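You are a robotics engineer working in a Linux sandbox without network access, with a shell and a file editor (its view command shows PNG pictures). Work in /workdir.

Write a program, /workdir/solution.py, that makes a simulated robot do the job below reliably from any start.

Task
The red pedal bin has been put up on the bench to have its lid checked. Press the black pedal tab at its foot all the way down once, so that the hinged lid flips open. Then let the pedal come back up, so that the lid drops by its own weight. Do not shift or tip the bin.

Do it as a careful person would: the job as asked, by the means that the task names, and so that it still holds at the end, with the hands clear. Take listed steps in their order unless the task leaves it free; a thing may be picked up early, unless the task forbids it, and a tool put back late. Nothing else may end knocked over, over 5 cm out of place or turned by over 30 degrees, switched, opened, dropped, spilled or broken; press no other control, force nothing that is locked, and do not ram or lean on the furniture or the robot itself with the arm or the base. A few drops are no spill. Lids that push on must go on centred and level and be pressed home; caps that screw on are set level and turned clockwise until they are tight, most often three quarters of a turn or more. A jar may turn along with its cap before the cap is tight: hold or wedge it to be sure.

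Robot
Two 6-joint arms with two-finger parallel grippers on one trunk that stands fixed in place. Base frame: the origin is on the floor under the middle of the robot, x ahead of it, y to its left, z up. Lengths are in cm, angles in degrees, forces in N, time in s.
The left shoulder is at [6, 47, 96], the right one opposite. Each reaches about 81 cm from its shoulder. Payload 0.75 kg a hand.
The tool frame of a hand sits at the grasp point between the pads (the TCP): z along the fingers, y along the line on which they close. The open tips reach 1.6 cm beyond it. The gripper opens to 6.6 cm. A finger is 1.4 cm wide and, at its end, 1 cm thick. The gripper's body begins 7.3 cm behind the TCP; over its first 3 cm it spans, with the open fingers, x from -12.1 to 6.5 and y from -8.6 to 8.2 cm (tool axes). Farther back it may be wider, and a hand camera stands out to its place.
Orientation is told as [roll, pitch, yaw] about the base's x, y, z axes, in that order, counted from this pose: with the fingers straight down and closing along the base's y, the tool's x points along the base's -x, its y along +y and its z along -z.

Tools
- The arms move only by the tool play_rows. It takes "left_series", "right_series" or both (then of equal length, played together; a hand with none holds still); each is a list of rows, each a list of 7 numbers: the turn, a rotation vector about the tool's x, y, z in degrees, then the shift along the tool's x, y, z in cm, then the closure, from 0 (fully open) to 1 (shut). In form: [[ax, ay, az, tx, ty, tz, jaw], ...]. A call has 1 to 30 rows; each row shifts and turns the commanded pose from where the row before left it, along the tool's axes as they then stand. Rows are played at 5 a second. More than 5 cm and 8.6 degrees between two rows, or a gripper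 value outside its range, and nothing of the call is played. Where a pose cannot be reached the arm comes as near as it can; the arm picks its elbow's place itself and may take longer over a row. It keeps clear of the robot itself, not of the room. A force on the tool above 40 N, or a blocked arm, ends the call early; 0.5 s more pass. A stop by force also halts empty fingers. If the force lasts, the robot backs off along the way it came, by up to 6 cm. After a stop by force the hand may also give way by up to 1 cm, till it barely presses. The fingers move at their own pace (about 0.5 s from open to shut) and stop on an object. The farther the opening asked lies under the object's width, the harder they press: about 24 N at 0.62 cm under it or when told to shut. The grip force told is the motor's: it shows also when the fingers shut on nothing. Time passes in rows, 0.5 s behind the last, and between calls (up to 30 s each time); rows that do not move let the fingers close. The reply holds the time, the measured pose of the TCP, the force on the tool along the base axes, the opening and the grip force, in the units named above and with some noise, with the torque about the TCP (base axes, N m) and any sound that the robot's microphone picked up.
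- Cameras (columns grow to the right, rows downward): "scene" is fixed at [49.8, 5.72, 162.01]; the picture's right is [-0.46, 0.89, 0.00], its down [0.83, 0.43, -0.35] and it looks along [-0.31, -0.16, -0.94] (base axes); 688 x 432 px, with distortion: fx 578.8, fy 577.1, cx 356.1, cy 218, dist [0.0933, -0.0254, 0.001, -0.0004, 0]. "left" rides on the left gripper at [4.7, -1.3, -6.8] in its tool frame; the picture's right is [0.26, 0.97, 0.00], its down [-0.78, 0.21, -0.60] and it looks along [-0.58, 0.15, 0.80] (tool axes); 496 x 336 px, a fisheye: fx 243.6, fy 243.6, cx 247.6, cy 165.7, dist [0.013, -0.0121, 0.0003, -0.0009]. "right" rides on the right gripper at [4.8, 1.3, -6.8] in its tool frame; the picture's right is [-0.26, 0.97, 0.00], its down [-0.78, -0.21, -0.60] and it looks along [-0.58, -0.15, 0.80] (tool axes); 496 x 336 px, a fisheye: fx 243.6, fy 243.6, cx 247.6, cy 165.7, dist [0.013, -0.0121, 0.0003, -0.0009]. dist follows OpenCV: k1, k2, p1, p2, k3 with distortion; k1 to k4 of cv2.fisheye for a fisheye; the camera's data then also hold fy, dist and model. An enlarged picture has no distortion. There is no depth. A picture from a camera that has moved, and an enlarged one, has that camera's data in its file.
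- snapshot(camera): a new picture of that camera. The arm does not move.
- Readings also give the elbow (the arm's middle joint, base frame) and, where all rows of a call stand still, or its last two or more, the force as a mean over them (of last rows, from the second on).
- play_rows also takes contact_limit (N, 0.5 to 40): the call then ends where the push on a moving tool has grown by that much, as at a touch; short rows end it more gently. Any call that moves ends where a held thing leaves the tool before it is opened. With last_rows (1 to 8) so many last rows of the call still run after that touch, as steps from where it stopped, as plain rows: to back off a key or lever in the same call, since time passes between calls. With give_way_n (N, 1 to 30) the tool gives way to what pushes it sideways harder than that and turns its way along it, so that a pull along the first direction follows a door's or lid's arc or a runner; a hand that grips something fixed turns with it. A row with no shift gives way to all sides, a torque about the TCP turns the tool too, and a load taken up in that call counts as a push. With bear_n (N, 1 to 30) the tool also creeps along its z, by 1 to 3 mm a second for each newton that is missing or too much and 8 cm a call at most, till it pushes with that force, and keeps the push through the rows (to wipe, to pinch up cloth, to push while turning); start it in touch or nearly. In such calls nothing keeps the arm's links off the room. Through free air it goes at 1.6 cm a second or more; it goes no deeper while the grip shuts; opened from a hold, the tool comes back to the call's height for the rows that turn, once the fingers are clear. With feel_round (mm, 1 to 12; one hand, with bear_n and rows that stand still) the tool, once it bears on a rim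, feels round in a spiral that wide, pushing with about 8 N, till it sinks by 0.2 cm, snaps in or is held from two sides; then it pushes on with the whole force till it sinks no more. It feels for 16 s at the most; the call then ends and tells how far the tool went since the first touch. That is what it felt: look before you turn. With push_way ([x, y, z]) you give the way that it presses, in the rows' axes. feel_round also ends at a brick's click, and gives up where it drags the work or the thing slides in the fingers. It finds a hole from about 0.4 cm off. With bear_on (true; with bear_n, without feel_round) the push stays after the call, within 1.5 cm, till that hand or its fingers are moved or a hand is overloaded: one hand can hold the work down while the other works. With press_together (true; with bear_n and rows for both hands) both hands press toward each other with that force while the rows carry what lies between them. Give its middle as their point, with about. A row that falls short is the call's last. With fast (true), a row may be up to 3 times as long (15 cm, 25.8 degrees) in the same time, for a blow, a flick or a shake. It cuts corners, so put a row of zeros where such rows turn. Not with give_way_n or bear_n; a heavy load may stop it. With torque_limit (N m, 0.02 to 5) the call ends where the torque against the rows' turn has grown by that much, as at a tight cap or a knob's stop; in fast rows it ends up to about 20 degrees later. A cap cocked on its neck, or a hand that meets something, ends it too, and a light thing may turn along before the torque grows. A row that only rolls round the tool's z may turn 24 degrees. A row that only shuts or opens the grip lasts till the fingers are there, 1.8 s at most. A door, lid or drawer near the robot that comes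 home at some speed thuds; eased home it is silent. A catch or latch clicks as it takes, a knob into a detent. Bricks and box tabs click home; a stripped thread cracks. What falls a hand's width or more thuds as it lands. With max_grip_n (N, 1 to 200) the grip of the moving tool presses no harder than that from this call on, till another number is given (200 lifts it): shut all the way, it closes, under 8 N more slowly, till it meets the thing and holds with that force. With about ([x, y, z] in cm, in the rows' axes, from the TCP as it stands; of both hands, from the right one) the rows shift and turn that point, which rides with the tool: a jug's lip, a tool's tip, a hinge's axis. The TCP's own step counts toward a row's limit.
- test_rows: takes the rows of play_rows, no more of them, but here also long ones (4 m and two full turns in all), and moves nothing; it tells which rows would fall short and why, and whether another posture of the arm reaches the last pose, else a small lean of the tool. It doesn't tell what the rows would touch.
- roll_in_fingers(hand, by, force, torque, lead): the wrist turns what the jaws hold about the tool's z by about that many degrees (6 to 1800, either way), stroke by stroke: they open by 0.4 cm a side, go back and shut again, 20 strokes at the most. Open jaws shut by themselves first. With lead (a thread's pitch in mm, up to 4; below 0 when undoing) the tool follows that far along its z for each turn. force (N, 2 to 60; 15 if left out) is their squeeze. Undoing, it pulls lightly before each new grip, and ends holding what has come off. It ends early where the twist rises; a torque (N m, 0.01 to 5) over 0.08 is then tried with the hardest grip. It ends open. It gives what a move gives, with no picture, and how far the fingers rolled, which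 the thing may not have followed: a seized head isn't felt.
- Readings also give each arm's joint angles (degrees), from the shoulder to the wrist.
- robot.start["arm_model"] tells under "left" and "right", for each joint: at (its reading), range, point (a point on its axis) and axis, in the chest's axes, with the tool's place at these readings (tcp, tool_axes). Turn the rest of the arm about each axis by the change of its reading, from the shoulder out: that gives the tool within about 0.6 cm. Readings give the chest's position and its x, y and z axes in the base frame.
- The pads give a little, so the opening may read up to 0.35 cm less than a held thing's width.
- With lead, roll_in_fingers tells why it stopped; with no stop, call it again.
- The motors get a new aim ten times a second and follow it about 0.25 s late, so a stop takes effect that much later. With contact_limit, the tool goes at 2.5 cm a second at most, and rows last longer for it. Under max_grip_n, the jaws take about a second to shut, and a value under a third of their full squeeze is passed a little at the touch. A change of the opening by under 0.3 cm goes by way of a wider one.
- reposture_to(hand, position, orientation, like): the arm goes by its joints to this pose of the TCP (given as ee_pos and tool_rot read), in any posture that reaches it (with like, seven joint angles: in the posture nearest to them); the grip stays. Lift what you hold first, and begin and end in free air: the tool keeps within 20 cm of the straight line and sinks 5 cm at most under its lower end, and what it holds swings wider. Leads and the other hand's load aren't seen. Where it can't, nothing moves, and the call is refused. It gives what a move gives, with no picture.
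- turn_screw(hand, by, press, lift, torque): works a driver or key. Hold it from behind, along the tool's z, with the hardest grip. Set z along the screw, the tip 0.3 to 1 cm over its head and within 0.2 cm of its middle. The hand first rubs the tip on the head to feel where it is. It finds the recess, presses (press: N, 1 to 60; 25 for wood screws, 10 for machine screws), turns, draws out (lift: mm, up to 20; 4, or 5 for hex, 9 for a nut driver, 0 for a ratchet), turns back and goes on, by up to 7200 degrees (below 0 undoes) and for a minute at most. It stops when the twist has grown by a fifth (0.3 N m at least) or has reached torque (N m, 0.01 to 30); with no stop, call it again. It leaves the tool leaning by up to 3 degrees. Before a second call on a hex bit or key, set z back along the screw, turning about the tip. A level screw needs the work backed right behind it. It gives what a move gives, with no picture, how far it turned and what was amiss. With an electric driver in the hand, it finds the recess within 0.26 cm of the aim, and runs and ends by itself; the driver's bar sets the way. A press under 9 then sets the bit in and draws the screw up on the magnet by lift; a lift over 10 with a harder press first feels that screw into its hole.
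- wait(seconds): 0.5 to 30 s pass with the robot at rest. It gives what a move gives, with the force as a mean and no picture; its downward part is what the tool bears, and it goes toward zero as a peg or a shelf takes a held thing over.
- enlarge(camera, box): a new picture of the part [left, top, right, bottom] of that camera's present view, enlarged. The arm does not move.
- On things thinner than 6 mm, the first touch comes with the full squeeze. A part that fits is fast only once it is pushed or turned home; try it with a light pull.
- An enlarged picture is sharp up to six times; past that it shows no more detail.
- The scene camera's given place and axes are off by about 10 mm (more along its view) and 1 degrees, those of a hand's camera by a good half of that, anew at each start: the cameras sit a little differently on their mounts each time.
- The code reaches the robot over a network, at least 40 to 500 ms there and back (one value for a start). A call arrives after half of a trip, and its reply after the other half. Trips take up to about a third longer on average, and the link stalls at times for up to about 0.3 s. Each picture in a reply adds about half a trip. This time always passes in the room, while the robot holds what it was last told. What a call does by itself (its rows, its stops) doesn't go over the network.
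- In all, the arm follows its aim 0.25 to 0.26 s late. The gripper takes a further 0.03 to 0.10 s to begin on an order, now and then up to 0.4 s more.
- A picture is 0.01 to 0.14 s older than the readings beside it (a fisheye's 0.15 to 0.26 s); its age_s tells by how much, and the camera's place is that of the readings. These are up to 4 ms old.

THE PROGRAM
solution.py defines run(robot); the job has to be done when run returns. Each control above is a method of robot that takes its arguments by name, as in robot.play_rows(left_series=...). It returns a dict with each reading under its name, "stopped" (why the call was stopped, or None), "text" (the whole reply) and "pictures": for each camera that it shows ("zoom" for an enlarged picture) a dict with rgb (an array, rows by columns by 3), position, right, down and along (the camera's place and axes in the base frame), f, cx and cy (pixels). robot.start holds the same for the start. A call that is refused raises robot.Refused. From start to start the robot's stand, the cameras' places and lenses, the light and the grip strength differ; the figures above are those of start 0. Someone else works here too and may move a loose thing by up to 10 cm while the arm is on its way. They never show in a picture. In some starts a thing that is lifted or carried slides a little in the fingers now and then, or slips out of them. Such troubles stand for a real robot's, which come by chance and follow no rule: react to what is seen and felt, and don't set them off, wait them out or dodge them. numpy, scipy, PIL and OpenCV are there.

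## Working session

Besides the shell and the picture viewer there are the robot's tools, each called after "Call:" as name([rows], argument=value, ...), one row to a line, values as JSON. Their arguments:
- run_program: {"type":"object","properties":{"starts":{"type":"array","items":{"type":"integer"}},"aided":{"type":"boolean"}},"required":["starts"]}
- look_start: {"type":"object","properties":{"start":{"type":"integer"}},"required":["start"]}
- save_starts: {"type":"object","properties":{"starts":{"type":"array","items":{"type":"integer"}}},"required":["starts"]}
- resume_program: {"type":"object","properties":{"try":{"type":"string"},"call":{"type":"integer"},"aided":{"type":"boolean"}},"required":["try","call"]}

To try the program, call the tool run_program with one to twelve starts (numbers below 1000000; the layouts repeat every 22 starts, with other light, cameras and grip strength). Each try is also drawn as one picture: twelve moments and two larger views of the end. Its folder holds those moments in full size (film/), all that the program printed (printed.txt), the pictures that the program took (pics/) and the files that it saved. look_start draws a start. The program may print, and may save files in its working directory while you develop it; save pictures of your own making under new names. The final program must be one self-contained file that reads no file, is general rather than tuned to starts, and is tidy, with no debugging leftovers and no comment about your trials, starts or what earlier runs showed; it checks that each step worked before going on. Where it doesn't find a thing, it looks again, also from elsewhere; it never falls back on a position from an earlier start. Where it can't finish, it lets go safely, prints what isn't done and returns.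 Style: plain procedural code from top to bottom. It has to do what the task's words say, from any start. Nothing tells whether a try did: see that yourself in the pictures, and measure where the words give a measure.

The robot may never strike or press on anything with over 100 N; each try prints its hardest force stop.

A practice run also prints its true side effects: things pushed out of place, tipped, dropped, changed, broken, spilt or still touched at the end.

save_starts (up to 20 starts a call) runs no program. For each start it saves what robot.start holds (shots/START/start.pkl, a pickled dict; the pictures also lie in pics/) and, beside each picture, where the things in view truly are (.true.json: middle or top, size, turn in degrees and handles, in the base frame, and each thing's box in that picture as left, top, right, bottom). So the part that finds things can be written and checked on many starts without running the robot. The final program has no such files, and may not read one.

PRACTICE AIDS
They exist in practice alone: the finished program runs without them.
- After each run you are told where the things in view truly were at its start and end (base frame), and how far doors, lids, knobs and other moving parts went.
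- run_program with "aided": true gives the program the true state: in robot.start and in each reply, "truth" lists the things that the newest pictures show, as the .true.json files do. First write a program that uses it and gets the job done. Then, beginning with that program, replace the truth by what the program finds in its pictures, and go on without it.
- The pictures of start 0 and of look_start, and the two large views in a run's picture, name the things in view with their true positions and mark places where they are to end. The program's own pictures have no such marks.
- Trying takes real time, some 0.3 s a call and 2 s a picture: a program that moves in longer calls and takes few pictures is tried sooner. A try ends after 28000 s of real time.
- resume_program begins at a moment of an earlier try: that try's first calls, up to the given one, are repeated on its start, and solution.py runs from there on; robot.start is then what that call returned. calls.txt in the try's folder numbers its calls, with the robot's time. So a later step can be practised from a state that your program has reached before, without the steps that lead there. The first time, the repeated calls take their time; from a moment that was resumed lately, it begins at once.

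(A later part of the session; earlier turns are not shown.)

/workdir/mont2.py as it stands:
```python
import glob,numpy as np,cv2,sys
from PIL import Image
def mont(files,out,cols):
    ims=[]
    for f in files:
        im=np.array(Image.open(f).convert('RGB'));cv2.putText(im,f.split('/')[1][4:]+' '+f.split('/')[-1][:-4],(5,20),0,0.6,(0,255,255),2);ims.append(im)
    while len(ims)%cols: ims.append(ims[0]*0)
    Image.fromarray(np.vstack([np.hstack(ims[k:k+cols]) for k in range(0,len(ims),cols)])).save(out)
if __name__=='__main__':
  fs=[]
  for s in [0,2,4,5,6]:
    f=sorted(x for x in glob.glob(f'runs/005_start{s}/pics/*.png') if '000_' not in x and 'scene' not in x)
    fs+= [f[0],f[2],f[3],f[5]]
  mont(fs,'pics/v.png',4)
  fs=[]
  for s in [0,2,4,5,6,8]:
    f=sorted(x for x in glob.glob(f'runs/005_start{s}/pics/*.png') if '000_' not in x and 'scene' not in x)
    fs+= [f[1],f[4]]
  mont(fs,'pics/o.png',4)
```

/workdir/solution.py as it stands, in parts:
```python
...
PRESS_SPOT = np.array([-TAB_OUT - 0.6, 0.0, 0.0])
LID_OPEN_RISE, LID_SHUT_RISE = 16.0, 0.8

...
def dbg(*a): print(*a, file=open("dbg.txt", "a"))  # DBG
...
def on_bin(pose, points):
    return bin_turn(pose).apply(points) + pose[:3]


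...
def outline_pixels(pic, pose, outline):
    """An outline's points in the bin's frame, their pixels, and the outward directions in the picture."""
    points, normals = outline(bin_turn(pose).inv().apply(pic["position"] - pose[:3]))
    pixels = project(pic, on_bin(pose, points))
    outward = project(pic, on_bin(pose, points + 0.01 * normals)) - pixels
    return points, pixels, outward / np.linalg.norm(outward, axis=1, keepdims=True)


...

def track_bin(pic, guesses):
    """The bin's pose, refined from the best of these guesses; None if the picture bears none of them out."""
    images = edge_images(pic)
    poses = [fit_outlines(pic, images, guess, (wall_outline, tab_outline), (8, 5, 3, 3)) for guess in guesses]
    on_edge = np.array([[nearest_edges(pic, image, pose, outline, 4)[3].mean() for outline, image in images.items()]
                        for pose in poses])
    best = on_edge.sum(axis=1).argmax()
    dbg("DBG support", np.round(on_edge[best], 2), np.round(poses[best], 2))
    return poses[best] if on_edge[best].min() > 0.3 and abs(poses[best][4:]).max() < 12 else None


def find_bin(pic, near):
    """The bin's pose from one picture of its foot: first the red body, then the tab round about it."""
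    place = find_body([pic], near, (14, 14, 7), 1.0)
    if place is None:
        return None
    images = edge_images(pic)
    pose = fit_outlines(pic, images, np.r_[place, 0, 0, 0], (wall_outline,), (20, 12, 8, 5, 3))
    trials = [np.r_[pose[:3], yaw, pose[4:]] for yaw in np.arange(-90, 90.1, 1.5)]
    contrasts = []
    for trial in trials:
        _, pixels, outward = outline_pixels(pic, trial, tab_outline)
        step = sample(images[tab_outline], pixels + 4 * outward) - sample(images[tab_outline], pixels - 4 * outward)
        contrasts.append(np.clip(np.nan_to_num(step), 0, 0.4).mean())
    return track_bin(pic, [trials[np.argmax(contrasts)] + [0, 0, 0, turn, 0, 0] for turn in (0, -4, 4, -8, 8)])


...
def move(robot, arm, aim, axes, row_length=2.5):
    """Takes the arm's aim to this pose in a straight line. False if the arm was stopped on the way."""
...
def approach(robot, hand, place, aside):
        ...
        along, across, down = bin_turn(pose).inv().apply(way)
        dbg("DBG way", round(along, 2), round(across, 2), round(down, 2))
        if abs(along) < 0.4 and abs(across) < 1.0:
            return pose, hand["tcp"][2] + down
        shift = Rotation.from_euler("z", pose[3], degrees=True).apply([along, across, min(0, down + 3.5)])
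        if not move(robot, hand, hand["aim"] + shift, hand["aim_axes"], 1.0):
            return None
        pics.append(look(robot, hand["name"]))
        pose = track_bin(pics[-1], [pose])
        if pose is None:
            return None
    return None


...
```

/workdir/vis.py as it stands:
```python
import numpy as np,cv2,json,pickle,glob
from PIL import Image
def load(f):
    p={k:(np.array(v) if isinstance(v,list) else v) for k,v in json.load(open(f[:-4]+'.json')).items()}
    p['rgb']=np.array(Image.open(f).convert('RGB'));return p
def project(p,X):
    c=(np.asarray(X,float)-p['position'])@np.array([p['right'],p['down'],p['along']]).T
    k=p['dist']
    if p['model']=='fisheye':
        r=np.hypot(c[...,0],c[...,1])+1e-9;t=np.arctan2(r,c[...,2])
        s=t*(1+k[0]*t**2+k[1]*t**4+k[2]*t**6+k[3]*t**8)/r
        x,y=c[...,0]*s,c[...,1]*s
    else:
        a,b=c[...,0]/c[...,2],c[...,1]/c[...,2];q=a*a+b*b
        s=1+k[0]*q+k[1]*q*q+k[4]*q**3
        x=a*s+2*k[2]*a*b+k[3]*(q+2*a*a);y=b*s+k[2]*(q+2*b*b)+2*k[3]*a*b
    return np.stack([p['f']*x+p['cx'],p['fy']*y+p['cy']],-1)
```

Call:
run_program(starts=[103,104,105,106,107,108,109,110,111,112,113,114])

```text
start 103: the program ran to its end; ended at 103 s after 76 calls; force stops 0; side effects: none; picture: runs/007_start103/film.png
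truly, at the start (base frame, cm): rag bin pedal middle [48.0, 0.0, 85.9], turned to -0.0 degrees (shut 0.0, open 6.0); rag bin middle [63.0, 0.0, 99.2], turned -90.0 degrees; rag bin lid middle [62.9, 0.0, 118.3], turned to -0.0 degrees (shut 0.0, open 94.0); oiling sponge middle [50.5, -50.0, 83.6]; open oil tin middle [61.5, -49.0, 84.0], turned -90.0 degrees
truly, at the end (base frame, cm): rag bin pedal middle [48.0, 0.0, 85.9], turned to -0.0 degrees (shut 0.0, open 6.0); rag bin lid middle [62.9, 0.0, 118.3], turned to -0.0 degrees (shut 0.0, open 94.0); oiling sponge middle [50.5, -50.0, 83.6]; rag bin middle [63.0, 0.0, 99.2], turned -90.0 degrees
truly, parts that move: rag bin pedal turns from 0 (shut) to 6 (open) degrees: -0 at the start, -0 to 6.5 on the way, -0 at the end; rag bin lid turns from 0 (shut) to 94 (open) degrees: -0 at the start, -0 to 38.5 on the way, -0 at the end
Done: the pedal went all the way down once, the lid opened and has dropped shut.

start 104: the program ran to its end; ended at 75 s after 62 calls; force stops 0; side effects: none; picture: runs/007_start104/film.png
truly, at the start (base frame, cm): rag bin pedal middle [48.0, 0.0, 85.9], turned to -0.0 degrees (shut 0.0, open 6.0); rag bin middle [63.0, 0.0, 99.2], turned -90.0 degrees; rag bin lid middle [62.9, 0.0, 118.3], turned to -0.0 degrees (shut 0.0, open 94.0); oiling sponge middle [50.5, -50.0, 83.6]
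truly, at the end (base frame, cm): rag bin pedal middle [48.0, 0.0, 85.9], turned to -0.0 degrees (shut 0.0, open 6.0); rag bin lid middle [62.9, 0.0, 118.3], turned to -0.0 degrees (shut 0.0, open 94.0); rag bin middle [63.0, 0.0, 99.2], turned -90.0 degrees
truly, parts that move: rag bin pedal turns from 0 (shut) to 6 (open) degrees: -0 at the start, -0 to 6.5 on the way, -0 at the end; rag bin lid turns from 0 (shut) to 94 (open) degrees: -0 at the start, -0 to 42 on the way, -0 at the end
Done: the pedal went all the way down once, the lid opened and has dropped shut.

start 105: the program ran to its end; ended at 82 s after 65 calls; force stops 0; side effects: none; picture: runs/007_start105/film.png
truly, at the start (base frame, cm): rag bin pedal middle [48.0, 0.0, 85.9], turned to -0.0 degrees (shut 0.0, open 6.0); rag bin middle [63.0, 0.0, 99.2], turned -90.0 degrees; rag bin lid middle [62.9, 0.0, 118.3], turned to -0.0 degrees (shut 0.0, open 94.0)
truly, at the end (base frame, cm): rag bin pedal middle [48.0, 0.0, 85.9], turned to -0.0 degrees (shut 0.0, open 6.0); rag bin lid middle [62.9, 0.0, 118.3], turned to -0.0 degrees (shut 0.0, open 94.0); rag bin middle [63.0, 0.0, 99.2], turned -90.0 degrees
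truly, parts that move: rag bin pedal turns from 0 (shut) to 6 (open) degrees: -0 at the start, -0 to 6.5 on the way, -0 at the end; rag bin lid turns from 0 (shut) to 94 (open) degrees: -0 at the start, -0 to 41.6 on the way, -0 at the end
Done: the pedal went all the way down once, the lid opened and has dropped shut.

start 106: the program ran to its end; ended at 83 s after 63 calls; force stops 0; side effects: none; picture: runs/007_start106/film.png
truly, at the start (base frame, cm): rag bin pedal middle [48.0, 0.0, 85.9], turned to -0.0 degrees (shut 0.0, open 6.0); rag bin middle [63.0, 0.0, 99.2], turned -90.0 degrees; rag bin lid middle [62.9, 0.0, 118.3], turned to -0.0 degrees (shut 0.0, open 94.0)
truly, at the end (base frame, cm): rag bin pedal middle [48.0, 0.0, 85.9], turned to -0.0 degrees (shut 0.0, open 6.0); rag bin lid middle [62.9, 0.0, 118.3], turned to -0.0 degrees (shut 0.0, open 94.0); oiling sponge middle [50.5, -50.0, 83.6]; rag bin middle [63.0, 0.0, 99.2], turned -90.0 degrees
truly, parts that move: rag bin pedal turns from 0 (shut) to 6 (open) degrees: -0 at the start, -0 to 6.5 on the way, -0 at the end; rag bin lid turns from 0 (shut) to 94 (open) degrees: -0 at the start, -0 to 40.3 on the way, -0 at the end
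Done: the pedal went all the way down once, the lid opened and has dropped shut.

start 107: the program ran to its end; ended at 75 s after 58 calls; force stops 0; side effects: none; picture: runs/007_start107/film.png
truly, at the start (base frame, cm): rag bin pedal middle [48.0, 0.0, 85.9], turned to -0.0 degrees (shut 0.0, open 6.0); rag bin middle [63.0, 0.0, 99.2], turned -90.0 degrees; rag bin lid middle [62.9, 0.0, 118.3], turned to -0.0 degrees (shut 0.0, open 94.0)
truly, at the end (base frame, cm): rag bin pedal middle [48.0, 0.0, 85.9], turned to -0.0 degrees (shut 0.0, open 6.0); rag bin lid middle [62.9, 0.0, 118.3], turned to -0.0 degrees (shut 0.0, open 94.0); oiling sponge middle [50.5, -50.0, 83.6]; rag bin middle [63.0, 0.0, 99.2], turned -90.0 degrees
truly, parts that move: rag bin pedal turns from 0 (shut) to 6 (open) degrees: -0 at the start, -0 to 6.5 on the way, -0 at the end; rag bin lid turns from 0 (shut) to 94 (open) degrees: -0 at the start, -0 to 33.9 on the way, -0 at the end
Done: the pedal went all the way down once, the lid opened and has dropped shut.

start 108: the program ran to its end; ended at 91 s after 59 calls; force stops 0; side effects: none; picture: runs/007_start108/film.png
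truly, at the start (base frame, cm): rag bin pedal middle [48.0, 0.0, 85.9], turned to -0.0 degrees (shut 0.0, open 6.0); rag bin middle [63.0, 0.0, 99.2], turned -90.0 degrees; rag bin lid middle [62.9, 0.0, 118.3], turned to -0.0 degrees (shut 0.0, open 94.0)
truly, at the end (base frame, cm): rag bin pedal middle [48.0, 0.0, 85.9], turned to -0.0 degrees (shut 0.0, open 6.0); rag bin lid middle [62.9, 0.0, 118.3], turned to -0.0 degrees (shut 0.0, open 94.0); rag bin middle [63.0, 0.0, 99.2], turned -90.0 degrees
truly, parts that move: rag bin pedal turns from 0 (shut) to 6 (open) degrees: -0 at the start, -0 to 6.5 on the way, -0 at the end; rag bin lid turns from 0 (shut) to 94 (open) degrees: -0 at the start, -0 to 41.6 on the way, -0 at the end
Done: the pedal went all the way down once, the lid opened and has dropped shut.

start 109: the program ran to its end; ended at 78 s after 55 calls; force stops 0; side effects: none; picture: runs/007_start109/film.png
truly, at the start (base frame, cm): rag bin pedal middle [48.0, 0.0, 85.9], turned to -0.0 degrees (shut 0.0, open 6.0); rag bin lid middle [62.9, 0.0, 118.3], turned to -0.0 degrees (shut 0.0, open 94.0); rag bin middle [63.0, 0.0, 99.2], turned -90.0 degrees
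truly, at the end (base frame, cm): rag bin pedal middle [48.0, 0.0, 85.9], turned to -0.0 degrees (shut 0.0, open 6.0); rag bin lid middle [62.9, 0.0, 118.3], turned to -0.0 degrees (shut 0.0, open 94.0); oiling sponge middle [50.5, -50.0, 83.6]; rag bin middle [63.0, 0.0, 99.2], turned -90.0 degrees
truly, parts that move: rag bin pedal turns from 0 (shut) to 6 (open) degrees: -0 at the start, -0 to 6.5 on the way, -0 at the end; rag bin lid turns from 0 (shut) to 94 (open) degrees: -0 at the start, -0 to 42.3 on the way, -0 at the end
Done: the pedal went all the way down once, the lid opened and has dropped shut.

start 110: the program ran to its end; ended at 75 s after 62 calls; force stops 0; side effects: none; picture: runs/007_start110/film.png
truly, at the start (base frame, cm): rag bin pedal middle [43.0, -5.0, 85.9], turned to -0.0 degrees (shut 0.0, open 6.0); rag bin lid middle [57.9, -5.0, 118.3], turned to -0.0 degrees (shut 0.0, open 94.0); rag bin middle [58.0, -5.0, 99.2], turned -90.0 degrees
truly, at the end (base frame, cm): rag bin pedal middle [43.0, -5.0, 85.9], turned to -0.0 degrees (shut 0.0, open 6.0); rag bin lid middle [57.9, -5.0, 118.3], turned to -0.0 degrees (shut 0.0, open 94.0); rag bin middle [58.0, -5.0, 99.2], turned -90.0 degrees
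truly, parts that move: rag bin pedal turns from 0 (shut) to 6 (open) degrees: -0 at the start, -0 to 6.5 on the way, -0 at the end; rag bin lid turns from 0 (shut) to 94 (open) degrees: -0 at the start, -0 to 39.7 on the way, -0 at the end
Done: the pedal went all the way down once, the lid opened and has dropped shut.

start 111: the program ran to its end; ended at 96 s after 59 calls; force stops 0; side effects: none; picture: runs/007_start111/film.png
truly, at the start (base frame, cm): rag bin pedal middle [48.0, -5.0, 85.9], turned to -0.0 degrees (shut 0.0, open 6.0); rag bin middle [63.0, -5.0, 99.2], turned -90.0 degrees; rag bin lid middle [62.9, -5.0, 118.3], turned to -0.0 degrees (shut 0.0, open 94.0)
truly, at the end (base frame, cm): rag bin pedal middle [48.0, -5.0, 85.9], turned to -0.0 degrees (shut 0.0, open 6.0); rag bin lid middle [62.9, -5.0, 118.3], turned to -0.0 degrees (shut 0.0, open 94.0); rag bin middle [63.0, -5.0, 99.2], turned -90.0 degrees
truly, parts that move: rag bin pedal turns from 0 (shut) to 6 (open) degrees: -0 at the start, -0 to 6.5 on the way, -0 at the end; rag bin lid turns from 0 (shut) to 94 (open) degrees: -0 at the start, -0 to 43.2 on the way, -0 at the end
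Done: the pedal went all the way down once, the lid opened and has dropped shut.

start 112: the program ran to its end; ended at 91 s after 58 calls; force stops 0; side effects: none; picture: runs/007_start112/film.png
truly, at the start (base frame, cm): rag bin pedal middle [48.0, 0.0, 85.9], turned to -0.0 degrees (shut 0.0, open 6.0); rag bin middle [63.0, 0.0, 99.2], turned -90.0 degrees; rag bin lid middle [62.9, 0.0, 118.3], turned to -0.0 degrees (shut 0.0, open 94.0)
truly, at the end (base frame, cm): rag bin pedal middle [48.0, 0.0, 85.9], turned to -0.0 degrees (shut 0.0, open 6.0); rag bin lid middle [62.9, 0.0, 118.3], turned to -0.0 degrees (shut 0.0, open 94.0); rag bin middle [63.0, 0.0, 99.2], turned -90.0 degrees
truly, parts that move: rag bin pedal turns from 0 (shut) to 6 (open) degrees: -0 at the start, -0 to 6.5 on the way, -0 at the end; rag bin lid turns from 0 (shut) to 94 (open) degrees: -0 at the start, -0 to 38.6 on the way, -0 at the end
Done: the pedal went all the way down once, the lid opened and has dropped shut.

start 113: the program ran to its end; ended at 87 s after 61 calls; force stops 0; side effects: none; picture: runs/007_start113/film.png
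truly, at the start (base frame, cm): rag bin pedal middle [43.0, -5.0, 85.9], turned to -0.0 degrees (shut 0.0, open 6.0); rag bin lid middle [57.9, -5.0, 118.3], turned to -0.0 degrees (shut 0.0, open 94.0); rag bin middle [58.0, -5.0, 99.2], turned -90.0 degrees
truly, at the end (base frame, cm): rag bin pedal middle [43.0, -5.0, 85.9], turned to -0.0 degrees (shut 0.0, open 6.0); rag bin lid middle [57.9, -5.0, 118.3], turned to -0.0 degrees (shut 0.0, open 94.0); rag bin middle [58.0, -5.0, 99.2], turned -90.0 degrees
truly, parts that move: rag bin pedal turns from 0 (shut) to 6 (open) degrees: -0 at the start, -0 to 6.5 on the way, -0 at the end; rag bin lid turns from 0 (shut) to 94 (open) degrees: -0 at the start, -0 to 33.7 on the way, -0 at the end
Done: the pedal went all the way down once, the lid opened and has dropped shut.

start 114: the program ran to its end; ended at 94 s after 59 calls; force stops 0; side effects: none; picture: runs/007_start114/film.png
truly, at the start (base frame, cm): rag bin pedal middle [48.0, -5.0, 85.9], turned to -0.0 degrees (shut 0.0, open 6.0); rag bin middle [63.0, -5.0, 99.2], turned -90.0 degrees; rag bin lid middle [62.9, -5.0, 118.3], turned to -0.0 degrees (shut 0.0, open 94.0)
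truly, at the end (base frame, cm): rag bin pedal middle [48.0, -5.0, 85.9], turned to -0.0 degrees (shut 0.0, open 6.0); rag bin lid middle [62.9, -5.0, 118.3], turned to -0.0 degrees (shut 0.0, open 94.0); rag bin middle [63.0, -5.0, 99.2], turned -90.0 degrees
truly, parts that move: rag bin pedal turns from 0 (shut) to 6 (open) degrees: -0 at the start, -0 to 6.5 on the way, -0 at the end; rag bin lid turns from 0 (shut) to 94 (open) degrees: -0 at the start, -0 to 40.4 on the way, -0 at the end
Done: the pedal went all the way down once, the lid opened and has dropped shut.
```

```bash
cd /workdir; cat > st.py <<'E'
import sys,glob,re,numpy as np
for d in sorted(glob.glob(sys.argv[1])):
    L=open(d+'/dbg.txt').read().replace('\n ',' ').split('\n')
    num=lambda s:[float(x) for x in re.findall(r'-?\d+\.?\d*(?:e[+-]\d+)?',s)]
    sup=[num(l)[:2] for l in L if 'support' in l]
    tips=[num(l) for l in L if 'DBG tip' in l]
    ways=[num(l) for l in L if 'DBG way' in l]
    rises=[num(l)[0] for l in L if 'DBG rise' in l]
    mv=[(l.split()[1],num(l)) for l in L if re.match('DBG (left|right)',l)]
    print(d[-8:],mv[-1][0],'places',[num(l) for l in L if 'place' in l],'\n  sup',sup,'\n  tip',tips[-1],'way',ways,'\n  rise',rises,[l for l in L if re.match('DBG (down|missed|partly|end)',l)])
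    print('  maxpush',max(m[1][9] for m in mv),'maxgive',max(m[1][6] for m in mv),'minz',min(m[1][3] for m in mv),'thuds',sum('THUD' in l for l in L))
E
python st.py 'runs/007_*'
```

```text
start103 left places [[65.0, 2.0, 84.0], [65.0, 2.0, 84.0], [65.0, 2.0, 84.0]] 
  sup [[0.58, 0.85], [0.61, 0.68], [0.75, 0.3], [0.59, 0.83], [0.61, 0.62], [0.73, 0.38]] 
  tip [10.1, -19.0, 28.0, 122.0] way [[4.11, -0.26, -7.99], [3.81, -0.3, -8.01], [0.02, -0.17, -3.49]] 
  rise [-0.04, 9.11, 13.16, 16.71, 17.06, 17.07] ['DBG down 89.93945348471048', 'DBG end -0.04355161735570334 0.033518483049224286']
  maxpush 19.7 maxgive 3.34 minz 85.39 thuds 1
start104 right places [[63.0, 0.0, 84.0], [63.0, 0.0, 86.0]] 
  sup [[0.64, 0.9], [0.59, 0.92], [0.78, 0.57]] 
  tip [10.5, 6.1, 46.0, 121.0] way [[4.8, 1.45, -7.02], [-0.07, 0.22, -3.22]] 
  rise [-0.01, 0.1, 18.11, 18.38, 18.37] ['DBG down 88.47962001259893', 'DBG end -0.08399228650483792 0.04834913162414912']
  maxpush 21.7 maxgive 3.49 minz 85.02 thuds 1
start105 right places [[65.0, 0.0, 82.0], [63.0, 0.0, 84.0]] 
  sup [[0.48, 0.9], [0.66, 0.73], [0.77, 0.48], [0.77, 0.52], [0.73, 0.47]] 
  tip [24.9, -13.2, 31.0, 126.0] way [[3.54, 1.95, -8.33], [-0.41, 0.43, -3.35], [-0.42, -0.01, -3.29], [-0.1, -0.32, -3.32]] 
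  rise [-0.0, 17.49, 18.46, 18.52] ['DBG down 88.9490291724947', 'DBG end -0.06556097257481497 0.0220185821560392']
  maxpush 20.3 maxgive 3.43 minz 85.44 thuds 1
start106 left places [[63.0, 2.0, 82.0], [63.0, 2.0, 82.0]] 
  sup [[0.53, 0.82], [0.53, 0.78], [0.7, 0.47]] 
  tip [12.5, -6.4, 38.0, 122.0] way [[4.71, 0.05, -7.08], [0.04, -0.29, -3.35]] 
  rise [-0.11, -0.11, 0.38, 17.38, 17.52, 17.53] ['DBG down 88.5380416958282', 'DBG end -0.11599371169496919 0.04519848896547154']
  maxpush 23.2 maxgive 3.62 minz 85.22 thuds 1
start107 left places [[67.0, 2.0, 78.0], [61.0, 0.0, 88.0]] 
  sup [[0.64, 0.87], [0.58, 0.72], [0.77, 0.47]] 
  tip [23.1, -5.0, 34.0, 87.0] way [[4.38, -0.11, -7.31], [0.0, -0.12, -3.48]] 
  rise [-0.0, 0.14, 18.53] ['DBG down 87.64738563593184', 'DBG end -0.02050162141223666 0.011523363302519945']
  maxpush 18.0 maxgive 3.3 minz 85.14 thuds 1
start108 right places [[63.0, 0.0, 84.0], [63.0, 0.0, 84.0]] 
  sup [[0.53, 0.93], [0.66, 0.72], [0.77, 0.48]] 
  tip [8.7, -10.5, 31.0, 121.0] way [[3.5, 2.18, -7.6], [0.05, -0.08, -3.42]] 
  rise [-0.03, -0.02, 0.34, 18.48] ['DBG down 87.44882296706915', 'DBG end -0.019143348032457652 0.050639694554223326']
  maxpush 21.8 maxgive 3.57 minz 85.22 thuds 1
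start109 left places [[65.0, 2.0, 80.0], [65.0, 2.0, 82.0]] 
  sup [[0.62, 0.83], [0.56, 0.78], [0.77, 0.48]] 
  tip [20.9, -3.3, 54.0, 141.0] way [[4.45, -0.36, -6.91], [-0.04, -0.45, -3.26]] 
  rise [0.11, 18.61] ['DBG down 86.47849661905909', 'DBG end 0.07451010233108946 0.03873396720056155']
  maxpush 19.2 maxgive 3.25 minz 84.84 thuds 1
start110 right places [[61.0, -6.0, 84.0], [59.0, -6.0, 86.0]] 
  sup [[0.7, 0.85], [0.56, 0.9], [0.78, 0.53]] 
  tip [2.1, 6.5, 51.0, 110.0] way [[5.08, 1.83, -7.15], [-0.12, -0.03, -3.35]] 
  rise [0.08, 0.07, 2.07, 17.35, 18.52, 18.46] ['DBG down 88.79390443817', 'DBG end 0.08606722567834879 0.01258945136496157']
  maxpush 21.4 maxgive 2.92 minz 85.3 thuds 1
start111 right places [[67.0, -6.0, 80.0], [65.0, -6.0, 82.0]] 
  sup [[0.56, 0.92], [0.61, 0.75], [0.73, 0.42]] 
  tip [-12.4, -16.0, 42.0, 129.0] way [[3.68, 0.48, -7.95], [0.14, 0.0, -3.39]] 
  rise [0.12, 2.36, 17.68, 17.71] ['DBG down 87.85812612587497', 'DBG end -0.028770458318035708 0.037615697889670494']
  maxpush 22.1 maxgive 3.22 minz 85.34 thuds 1
start112 right places [[67.0, -2.0, 78.0], [65.0, -2.0, 78.0]] 
  sup [[0.39, 0.9], [0.69, 0.9], [0.78, 0.62]] 
  tip [6.8, 0.7, 44.0, 153.0] way [[3.75, 1.03, -7.92], [-0.04, 0.11, -3.53]] 
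  rise [0.0, -0.27, 2.98, 17.76] ['DBG down 87.11904147394677', 'DBG end -0.07372298505592312 0.021759077205400445']
  maxpush 18.2 maxgive 3.44 minz 85.24 thuds 1
start113 right places [[57.0, -4.0, 86.0], [57.0, -4.0, 88.0]] 
  sup [[0.64, 0.9], [0.64, 0.87], [0.77, 0.52]] 
  tip [-15.2, -6.4, 52.0, 150.0] way [[3.83, 0.8, -7.94], [-0.1, -0.05, -3.57]] 
  rise [0.07, 2.3, 17.74, 18.83, 18.83] ['DBG down 88.81166894825623', 'DBG end 0.027933339662922663 0.02900065316786414']
  maxpush 19.1 maxgive 2.7 minz 85.34 thuds 0
start114 right places [[65.0, -4.0, 84.0], [63.0, -4.0, 86.0]] 
  sup [[0.66, 0.9], [0.59, 0.78], [0.78, 0.57]] 
  tip [-6.2, 11.5, 41.0, 105.0] way [[4.7, 1.38, -7.27], [0.06, -0.09, -3.32]] 
  rise [0.06, 18.27, 18.27] ['DBG down 87.78053697370183', 'DBG end -0.042232930193918605 0.018255131964809383']
  maxpush 22.8 maxgive 3.25 minz 85.21 thuds 1
```

```bash
cd /workdir; cat > hov.py <<'E'
import solution as S,glob,sys,re,numpy as np,cv2
from vis import load
from PIL import Image
ims=[]
for d in sorted(glob.glob(sys.argv[1])):
    L=open(d+'/dbg.txt').read().replace('\n ',' ').split('\n')
    num=lambda s:[float(x) for x in re.findall(r'-?\d+\.?\d*(?:e[+-]\d+)?',s)]
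    hand=[l.split()[1] for l in L if re.match('DBG (left|right)',l)][-1]
    pose=np.array([num(l)[2:] for l in L if 'support' in l][-1]);tip=[num(l) for l in L if 'DBG tip' in l][-1]
    f=sorted(glob.glob(d+f'/pics/*_{hand}.png'))[-1];p=load(f)
    im=cv2.resize((255*(p['rgb']/255.)**0.7).astype(np.uint8),None,fx=2,fy=2,interpolation=cv2.INTER_CUBIC)
    for o in (S.wall_outline,S.tab_outline):
        for u,v in S.outline_pixels(p,pose,o)[1]: cv2.circle(im,(int(round(2*u+.5)),int(round(2*v+.5))),2,(0,255,0),-1)
    u,v=S.project(p,S.on_bin(pose,S.PRESS_SPOT));cv2.circle(im,(int(2*u),int(2*v)),4,(255,255,0),-1)
    im=im[60:460,230:760].copy();cv2.putText(im,d[-3:]+' '+hand,(5,25),0,0.8,(0,255,255),2);ims.append(im)
while len(ims)%3: ims.append(ims[0]*0)
Image.fromarray(np.vstack([np.hstack(ims[k:k+3]) for k in range(0,len(ims),3)])).save('pics/hov.png')
E
python hov.py 'runs/007_*'
```

```text
(no output)
```

View /workdir/pics/hov.png

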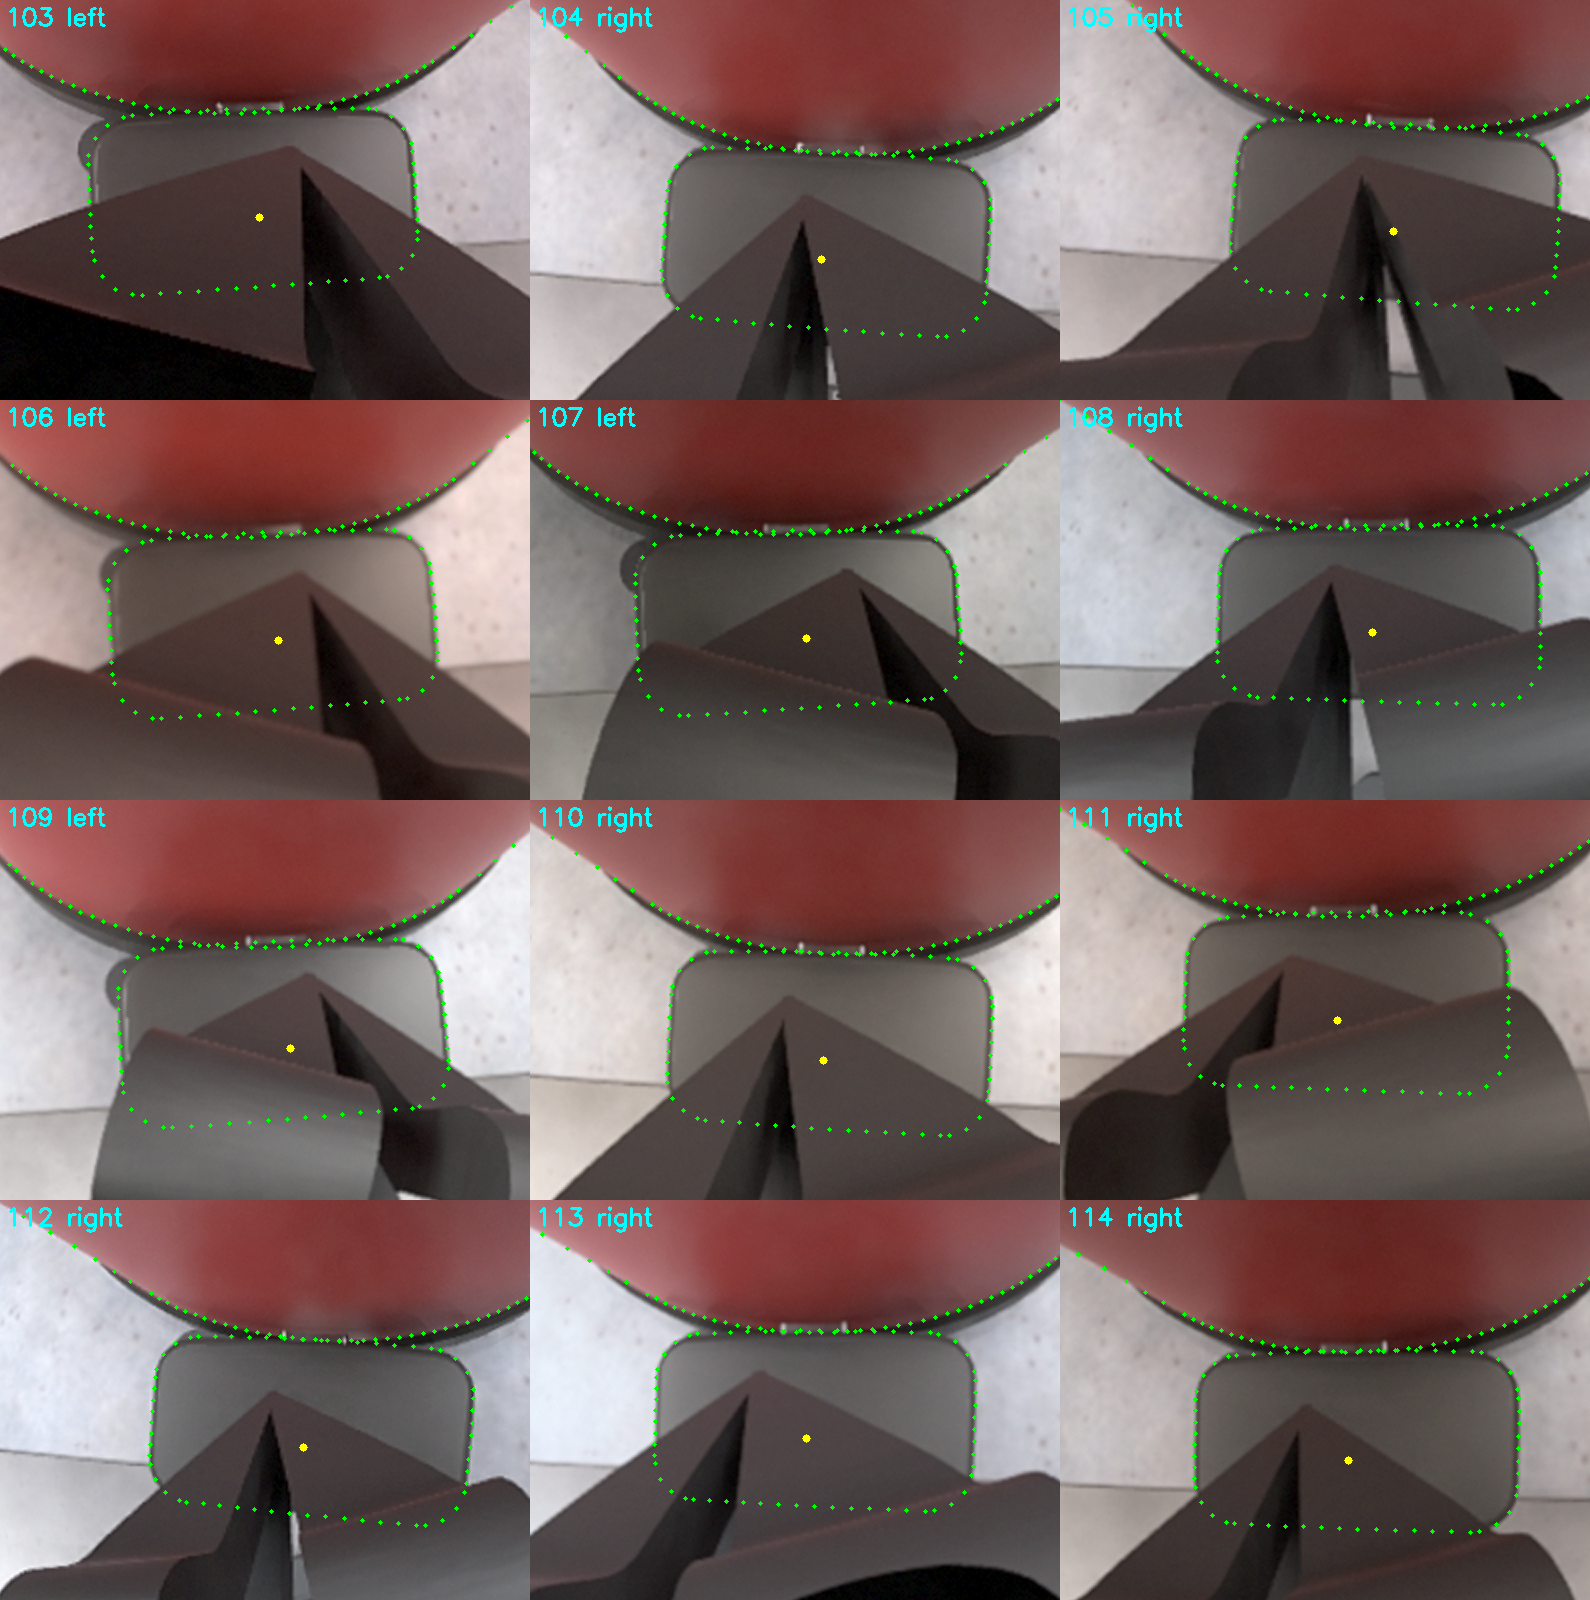

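```bash
cd /workdir; python - <<'E'
s=open('solution.py').read()
s=s.replace('''def track_bin(pic, guesses):
    """The bin's pose, refined from the best of these guesses; None if the picture bears none of them out."""
''','''def track_bin(pic, guesses, least_shares):
    """The bin's pose, refined from the best of these guesses.

    None unless these shares of the wall's and the tab's outline lie on edges of the picture.
    """
''')
s=s.replace("if on_edge[best].min() > 0.3 and","if (on_edge[best] > least_shares).all() and")
s=s.replace("    return track_bin(pic, [trials[np.argmax(contrasts)] + [0, 0, 0, turn, 0, 0] for turn in (0, -4, 4, -8, 8)])",
"""    guesses = [trials[np.argmax(contrasts)] + [0, 0, 0, turn, 0, 0] for turn in (0, -4, 4, -8, 8)]
    return track_bin(pic, guesses, (0.25, 0.4))""")
s=s.replace("pose = track_bin(pics[-1], [pose])","pose = track_bin(pics[-1], [pose], (0.45, 0.15))  # the fingers hide most of the tab by now")
s=s.replace("LID_OPEN_RISE, LID_SHUT_RISE = 16.0, 0.8","LID_OPEN_RISE, LID_SHUT_RISE = 15.0, 0.8")
open('solution.py','w').write(s);open('dev.py','w').write(s)
s+='''

_survey,_approach,_run=survey,approach,run
def run(robot):
    global survey,approach
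    st={"n":0,"a":0}
    def survey(pics):
        st["n"]+=1;p=_survey(pics)
        if st["n"]<=2: return None
        if st["n"]==3: return p if p is not None else np.array([63.,-3,86])
        if st["n"]==4: return p+[7,7,0]
        if st["n"]==5: return p+[-7,-7,0]
        return p
    def approach(robot,hand,place,aside):
        st["a"]+=1;f=_approach(robot,hand,place,aside);print("approach",place,f and np.round(f[0],1))
        if st["a"]==1 and f is not None:
            move(robot,hand,hand["aim"]+[0,7.5*hand["side"],0],hand["aim_axes"],1.0)
        return f
    _run(robot)
'''
open('solution.py','w').write(s)
E
python -c "import solution"
```

```text
(no output)
```

Call:
run_program(starts=[103,110,114])

```text
start 103: the program ran to its end; ended at 127 s after 97 calls; force stops 0; side effects: none; picture: runs/008_start103/film.png
truly, at the start (base frame, cm): rag bin pedal middle [48.0, 0.0, 85.9], turned to -0.0 degrees (shut 0.0, open 6.0); rag bin middle [63.0, 0.0, 99.2], turned -90.0 degrees; rag bin lid middle [62.9, 0.0, 118.3], turned to -0.0 degrees (shut 0.0, open 94.0); oiling sponge middle [50.5, -50.0, 83.6]; open oil tin middle [61.5, -49.0, 84.0], turned -90.0 degrees
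truly, at the end (base frame, cm): rag bin pedal middle [48.0, 0.0, 85.9], turned to -0.0 degrees (shut 0.0, open 6.0); rag bin lid middle [62.9, 0.0, 118.3], turned to -0.0 degrees (shut 0.0, open 94.0); oiling sponge middle [50.5, -50.0, 83.6]; rag bin middle [63.0, 0.0, 99.2], turned -90.0 degrees
truly, parts that move: rag bin pedal turns from 0 (shut) to 6 (open) degrees: -0 at the start, -0 to 6.5 on the way, -0 at the end; rag bin lid turns from 0 (shut) to 94 (open) degrees: -0 at the start, -0 to 40.2 on the way, -0 at the end
approach [72.  9. 84.] None
approach [58. -5. 84.] None
approach [65.  2. 84.] [63.5 -0.8 89.   0.4 -2.2 -1. ]
Done: the pedal went all the way down once, the lid opened and has dropped shut.

start 110: the program ran to its end; ended at 149 s after 127 calls; force stops 0; side effects: none; picture: runs/008_start110/film.png
truly, at the start (base frame, cm): rag bin pedal middle [43.0, -5.0, 85.9], turned to -0.0 degrees (shut 0.0, open 6.0); rag bin lid middle [57.9, -5.0, 118.3], turned to -0.0 degrees (shut 0.0, open 94.0); rag bin middle [58.0, -5.0, 99.2], turned -90.0 degrees
truly, at the end (base frame, cm): rag bin pedal middle [43.0, -5.0, 85.9], turned to -0.0 degrees (shut 0.0, open 6.0); rag bin lid middle [57.9, -5.0, 118.3], turned to -0.0 degrees (shut 0.0, open 94.0); rag bin middle [58.0, -5.0, 99.2], turned -90.0 degrees
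truly, parts that move: rag bin pedal turns from 0 (shut) to 6 (open) degrees: -0 at the start, -0 to 6.5 on the way, -0 at the end; rag bin lid turns from 0 (shut) to 94 (open) degrees: -0 at the start, -0 to 38 on the way, -0 at the end; degreaser spray trigger turns from 0 (shut) to 20 (open) degrees: -0 at the start, -0 to -0 on the way, -0 at the end
approach [66.  1. 86.] [58.  -5.3 87.   0.1 -0.  -0. ]
approach [ 52. -13.  84.] None
approach [59. -6. 86.] [58.1 -5.4 87.   0.1 -0.  -0. ]
Done: the pedal went all the way down once, the lid opened and has dropped shut.

start 114: the program ran to its end; ended at 179 s after 116 calls; force stops 0; side effects: none; picture: runs/008_start114/film.png
truly, at the start (base frame, cm): rag bin pedal middle [48.0, -5.0, 85.9], turned to -0.0 degrees (shut 0.0, open 6.0); rag bin middle [63.0, -5.0, 99.2], turned -90.0 degrees; rag bin lid middle [62.9, -5.0, 118.3], turned to -0.0 degrees (shut 0.0, open 94.0)
truly, at the end (base frame, cm): rag bin pedal middle [48.0, -5.0, 85.9], turned to -0.0 degrees (shut 0.0, open 6.0); rag bin lid middle [62.9, -5.0, 118.3], turned to -0.0 degrees (shut 0.0, open 94.0); rag bin middle [63.0, -5.0, 99.2], turned -90.0 degrees
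truly, parts that move: rag bin pedal turns from 0 (shut) to 6 (open) degrees: -0 at the start, -0 to 6.5 on the way, -0 at the end; rag bin lid turns from 0 (shut) to 94 (open) degrees: -0 at the start, -0 to 40.7 on the way, -0 at the end
approach [70.  3. 86.] [62.9 -4.7 86.1  1.6 -0.4 -1.4]
approach [ 56. -11.  86.] [62.9 -4.7 86.1  1.6 -0.3 -1.6]
Done: the pedal went all the way down once, the lid opened and has dropped shut.
```

```bash
cd /workdir; for s in 103 110 114; do echo == $s; grep -vE "DBG (left|right)" runs/008_start$s/dbg.txt | cut -c1-150; done; python - <<'E'
from mont2 import mont
import glob
fs=sorted(glob.glob('runs/008_start103/pics/*_left.png'))[1:]
fs=fs[3:11]+sorted(glob.glob('runs/008_start110/pics/*_right.png'))[4:12]
print(fs)
mont(fs,'pics/m1.png',4)
E
```

```text
== 103
DBG place [65.  2. 84.]
DBG place [72.  9. 84.]
DBG support [0.83 0.15] [ 63.13  -1.72  90.41 -47.77  -5.1   -7.73]
DBG place [58. -5. 84.]
DBG place [65.  2. 84.]
DBG support [0.66 0.88] [63.18 -1.87 89.73 -1.02 -3.69 -3.13]
DBG support [0.59 0.62] [63.68 -0.94 89.19  0.54 -2.24 -1.32]
DBG tip [ 13.  -19.9] 40 125
DBG way 3.94 -0.06 -8.03
DBG support [0.73 0.42] [63.46 -0.82 88.99  0.39 -2.24 -1.  ]
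DBG tip [  9.8 -20.1] 28 125
DBG way 0.07 -0.24 -3.38
DBG rise 0.02
DBG rise 0.26
DBG rise 8.39
DBG rise 10.0
DBG rise 13.54
DBG rise 16.74
DBG rise 17.09
DBG rise 17.1
DBG down 89.94486797763787
DBG end 0.03292613154208368 0.050918836140888206
== 110
DBG place [59. -6. 86.]
DBG place [66.  1. 86.]
DBG support [0.95 0.43] [ 5.811e+01 -5.310e+00  8.732e+01  8.000e-02  4.300e-01  7.000e-02]
DBG support [0.66 0.9 ] [ 5.790e+01 -5.580e+00  8.662e+01  6.000e-02  5.900e-01 -3.000e-01]
DBG tip [1.3 8.4] 52 121
DBG way 4.46 0.67 -8.38
DBG support [0.73 0.58] [ 5.808e+01 -5.390e+00  8.696e+01  2.500e-01 -1.000e-01 -4.000e-02]
DBG tip [2.3 7. ] 52 123
DBG way 0.43 0.62 -2.78
DBG support [0.78 0.55] [ 5.803e+01 -5.300e+00  8.696e+01  1.400e-01 -1.000e-02 -3.000e-02]
DBG tip [0.7 8.3] 52 121
DBG way -0.11 -0.0 -2.81
DBG rise 0.01
DBG rise 0.0
DBG rise -0.01
DBG missed 88.79032867922609
DBG place [ 52. -13.  84.]
DBG place [59. -6. 86.]
DBG support [0.66 0.88] [58.39 -4.73 87.88  1.21 -2.15  0.39]
DBG support [0.62 0.77] [58.35 -5.55 86.46  0.13  0.98 -0.61]
DBG tip [1.4 8.3] 58 116
DBG way 4.89 1.2 -7.53
DBG support [0.8 0.5] [ 5.809e+01 -5.430e+00  8.695e+01  1.500e-01 -4.000e-02 -3.000e-02]
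DBG tip [1.7 8.2] 58 116
DBG way -0.32 0.06 -3.3
DBG rise 0.0
DBG rise 16.99
DBG rise 18.42
DBG rise 18.43
DBG down 88.78533107576652
DBG end -0.04521815896805492 0.03250855488286391
== 114
DBG place [63. -4. 86.]
DBG place [70.  3. 86.]
DBG support [0.95 0.47] [63.19 -5.04 86.4   1.56 -0.91 -1.16]
DBG support [0.56 0.83] [62.97 -4.66 86.12  1.75 -0.58 -1.09]
DBG tip [-4.5 11.7] 39 126
DBG way 5.35 1.65 -7.64
DBG support [0.78 0.6 ] [62.92 -4.69 86.06  1.57 -0.41 -1.43]
DBG tip [-4.5 11.3] 39 126
DBG way 0.08 0.06 -3.31
DBG rise 0.02
DBG rise 0.03
DBG rise 0.01
DBG missed 87.76799759632237
DBG place [ 56. -11.  86.]
DBG support [0.38 0.87] [62.93 -4.99 86.44  1.11 -2.08 -1.79]
DBG support [0.53 0.93] [62.97 -4.6  86.1   1.71 -0.46 -1.02]
DBG tip [-8.3 10.6] 43 99
DBG way 5.61 1.35 -7.37
DBG support [0.77 0.6 ] [62.87 -4.68 86.07  1.58 -0.29 -1.58]
DBG tip [-5.6 12.5] 43 98
DBG way 0.11 0.23 -3.3
DBG rise -0.06
DBG rise 0.15
DBG rise 18.22
DBG rise 18.22
DBG down 87.81499539847484
DBG end -0.06313889583179844 0.008709129825079341
['runs/008_start103/pics/029_left.png', 'runs/008_start103/pics/036_left.png', 'runs/008_start103/pics/038_left.png', 'runs/008_start103/pics/045_left.png', 'runs/008_start103/pics/047_left.png', 'runs/008_start103/pics/050_left.png', 'runs/008_start103/pics/052_left.png', 'runs/008_start110/pics/029_right.png', 'runs/008_start110/pics/032_right.png', 'runs/008_start110/pics/034_right.png', 'runs/008_start110/pics/036_right.png', 'runs/008_start110/pics/080_right.png', 'runs/008_start110/pics/082_right.png', 'runs/008_start110/pics/089_right.png', 'runs/008_start110/pics/091_right.png']
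```

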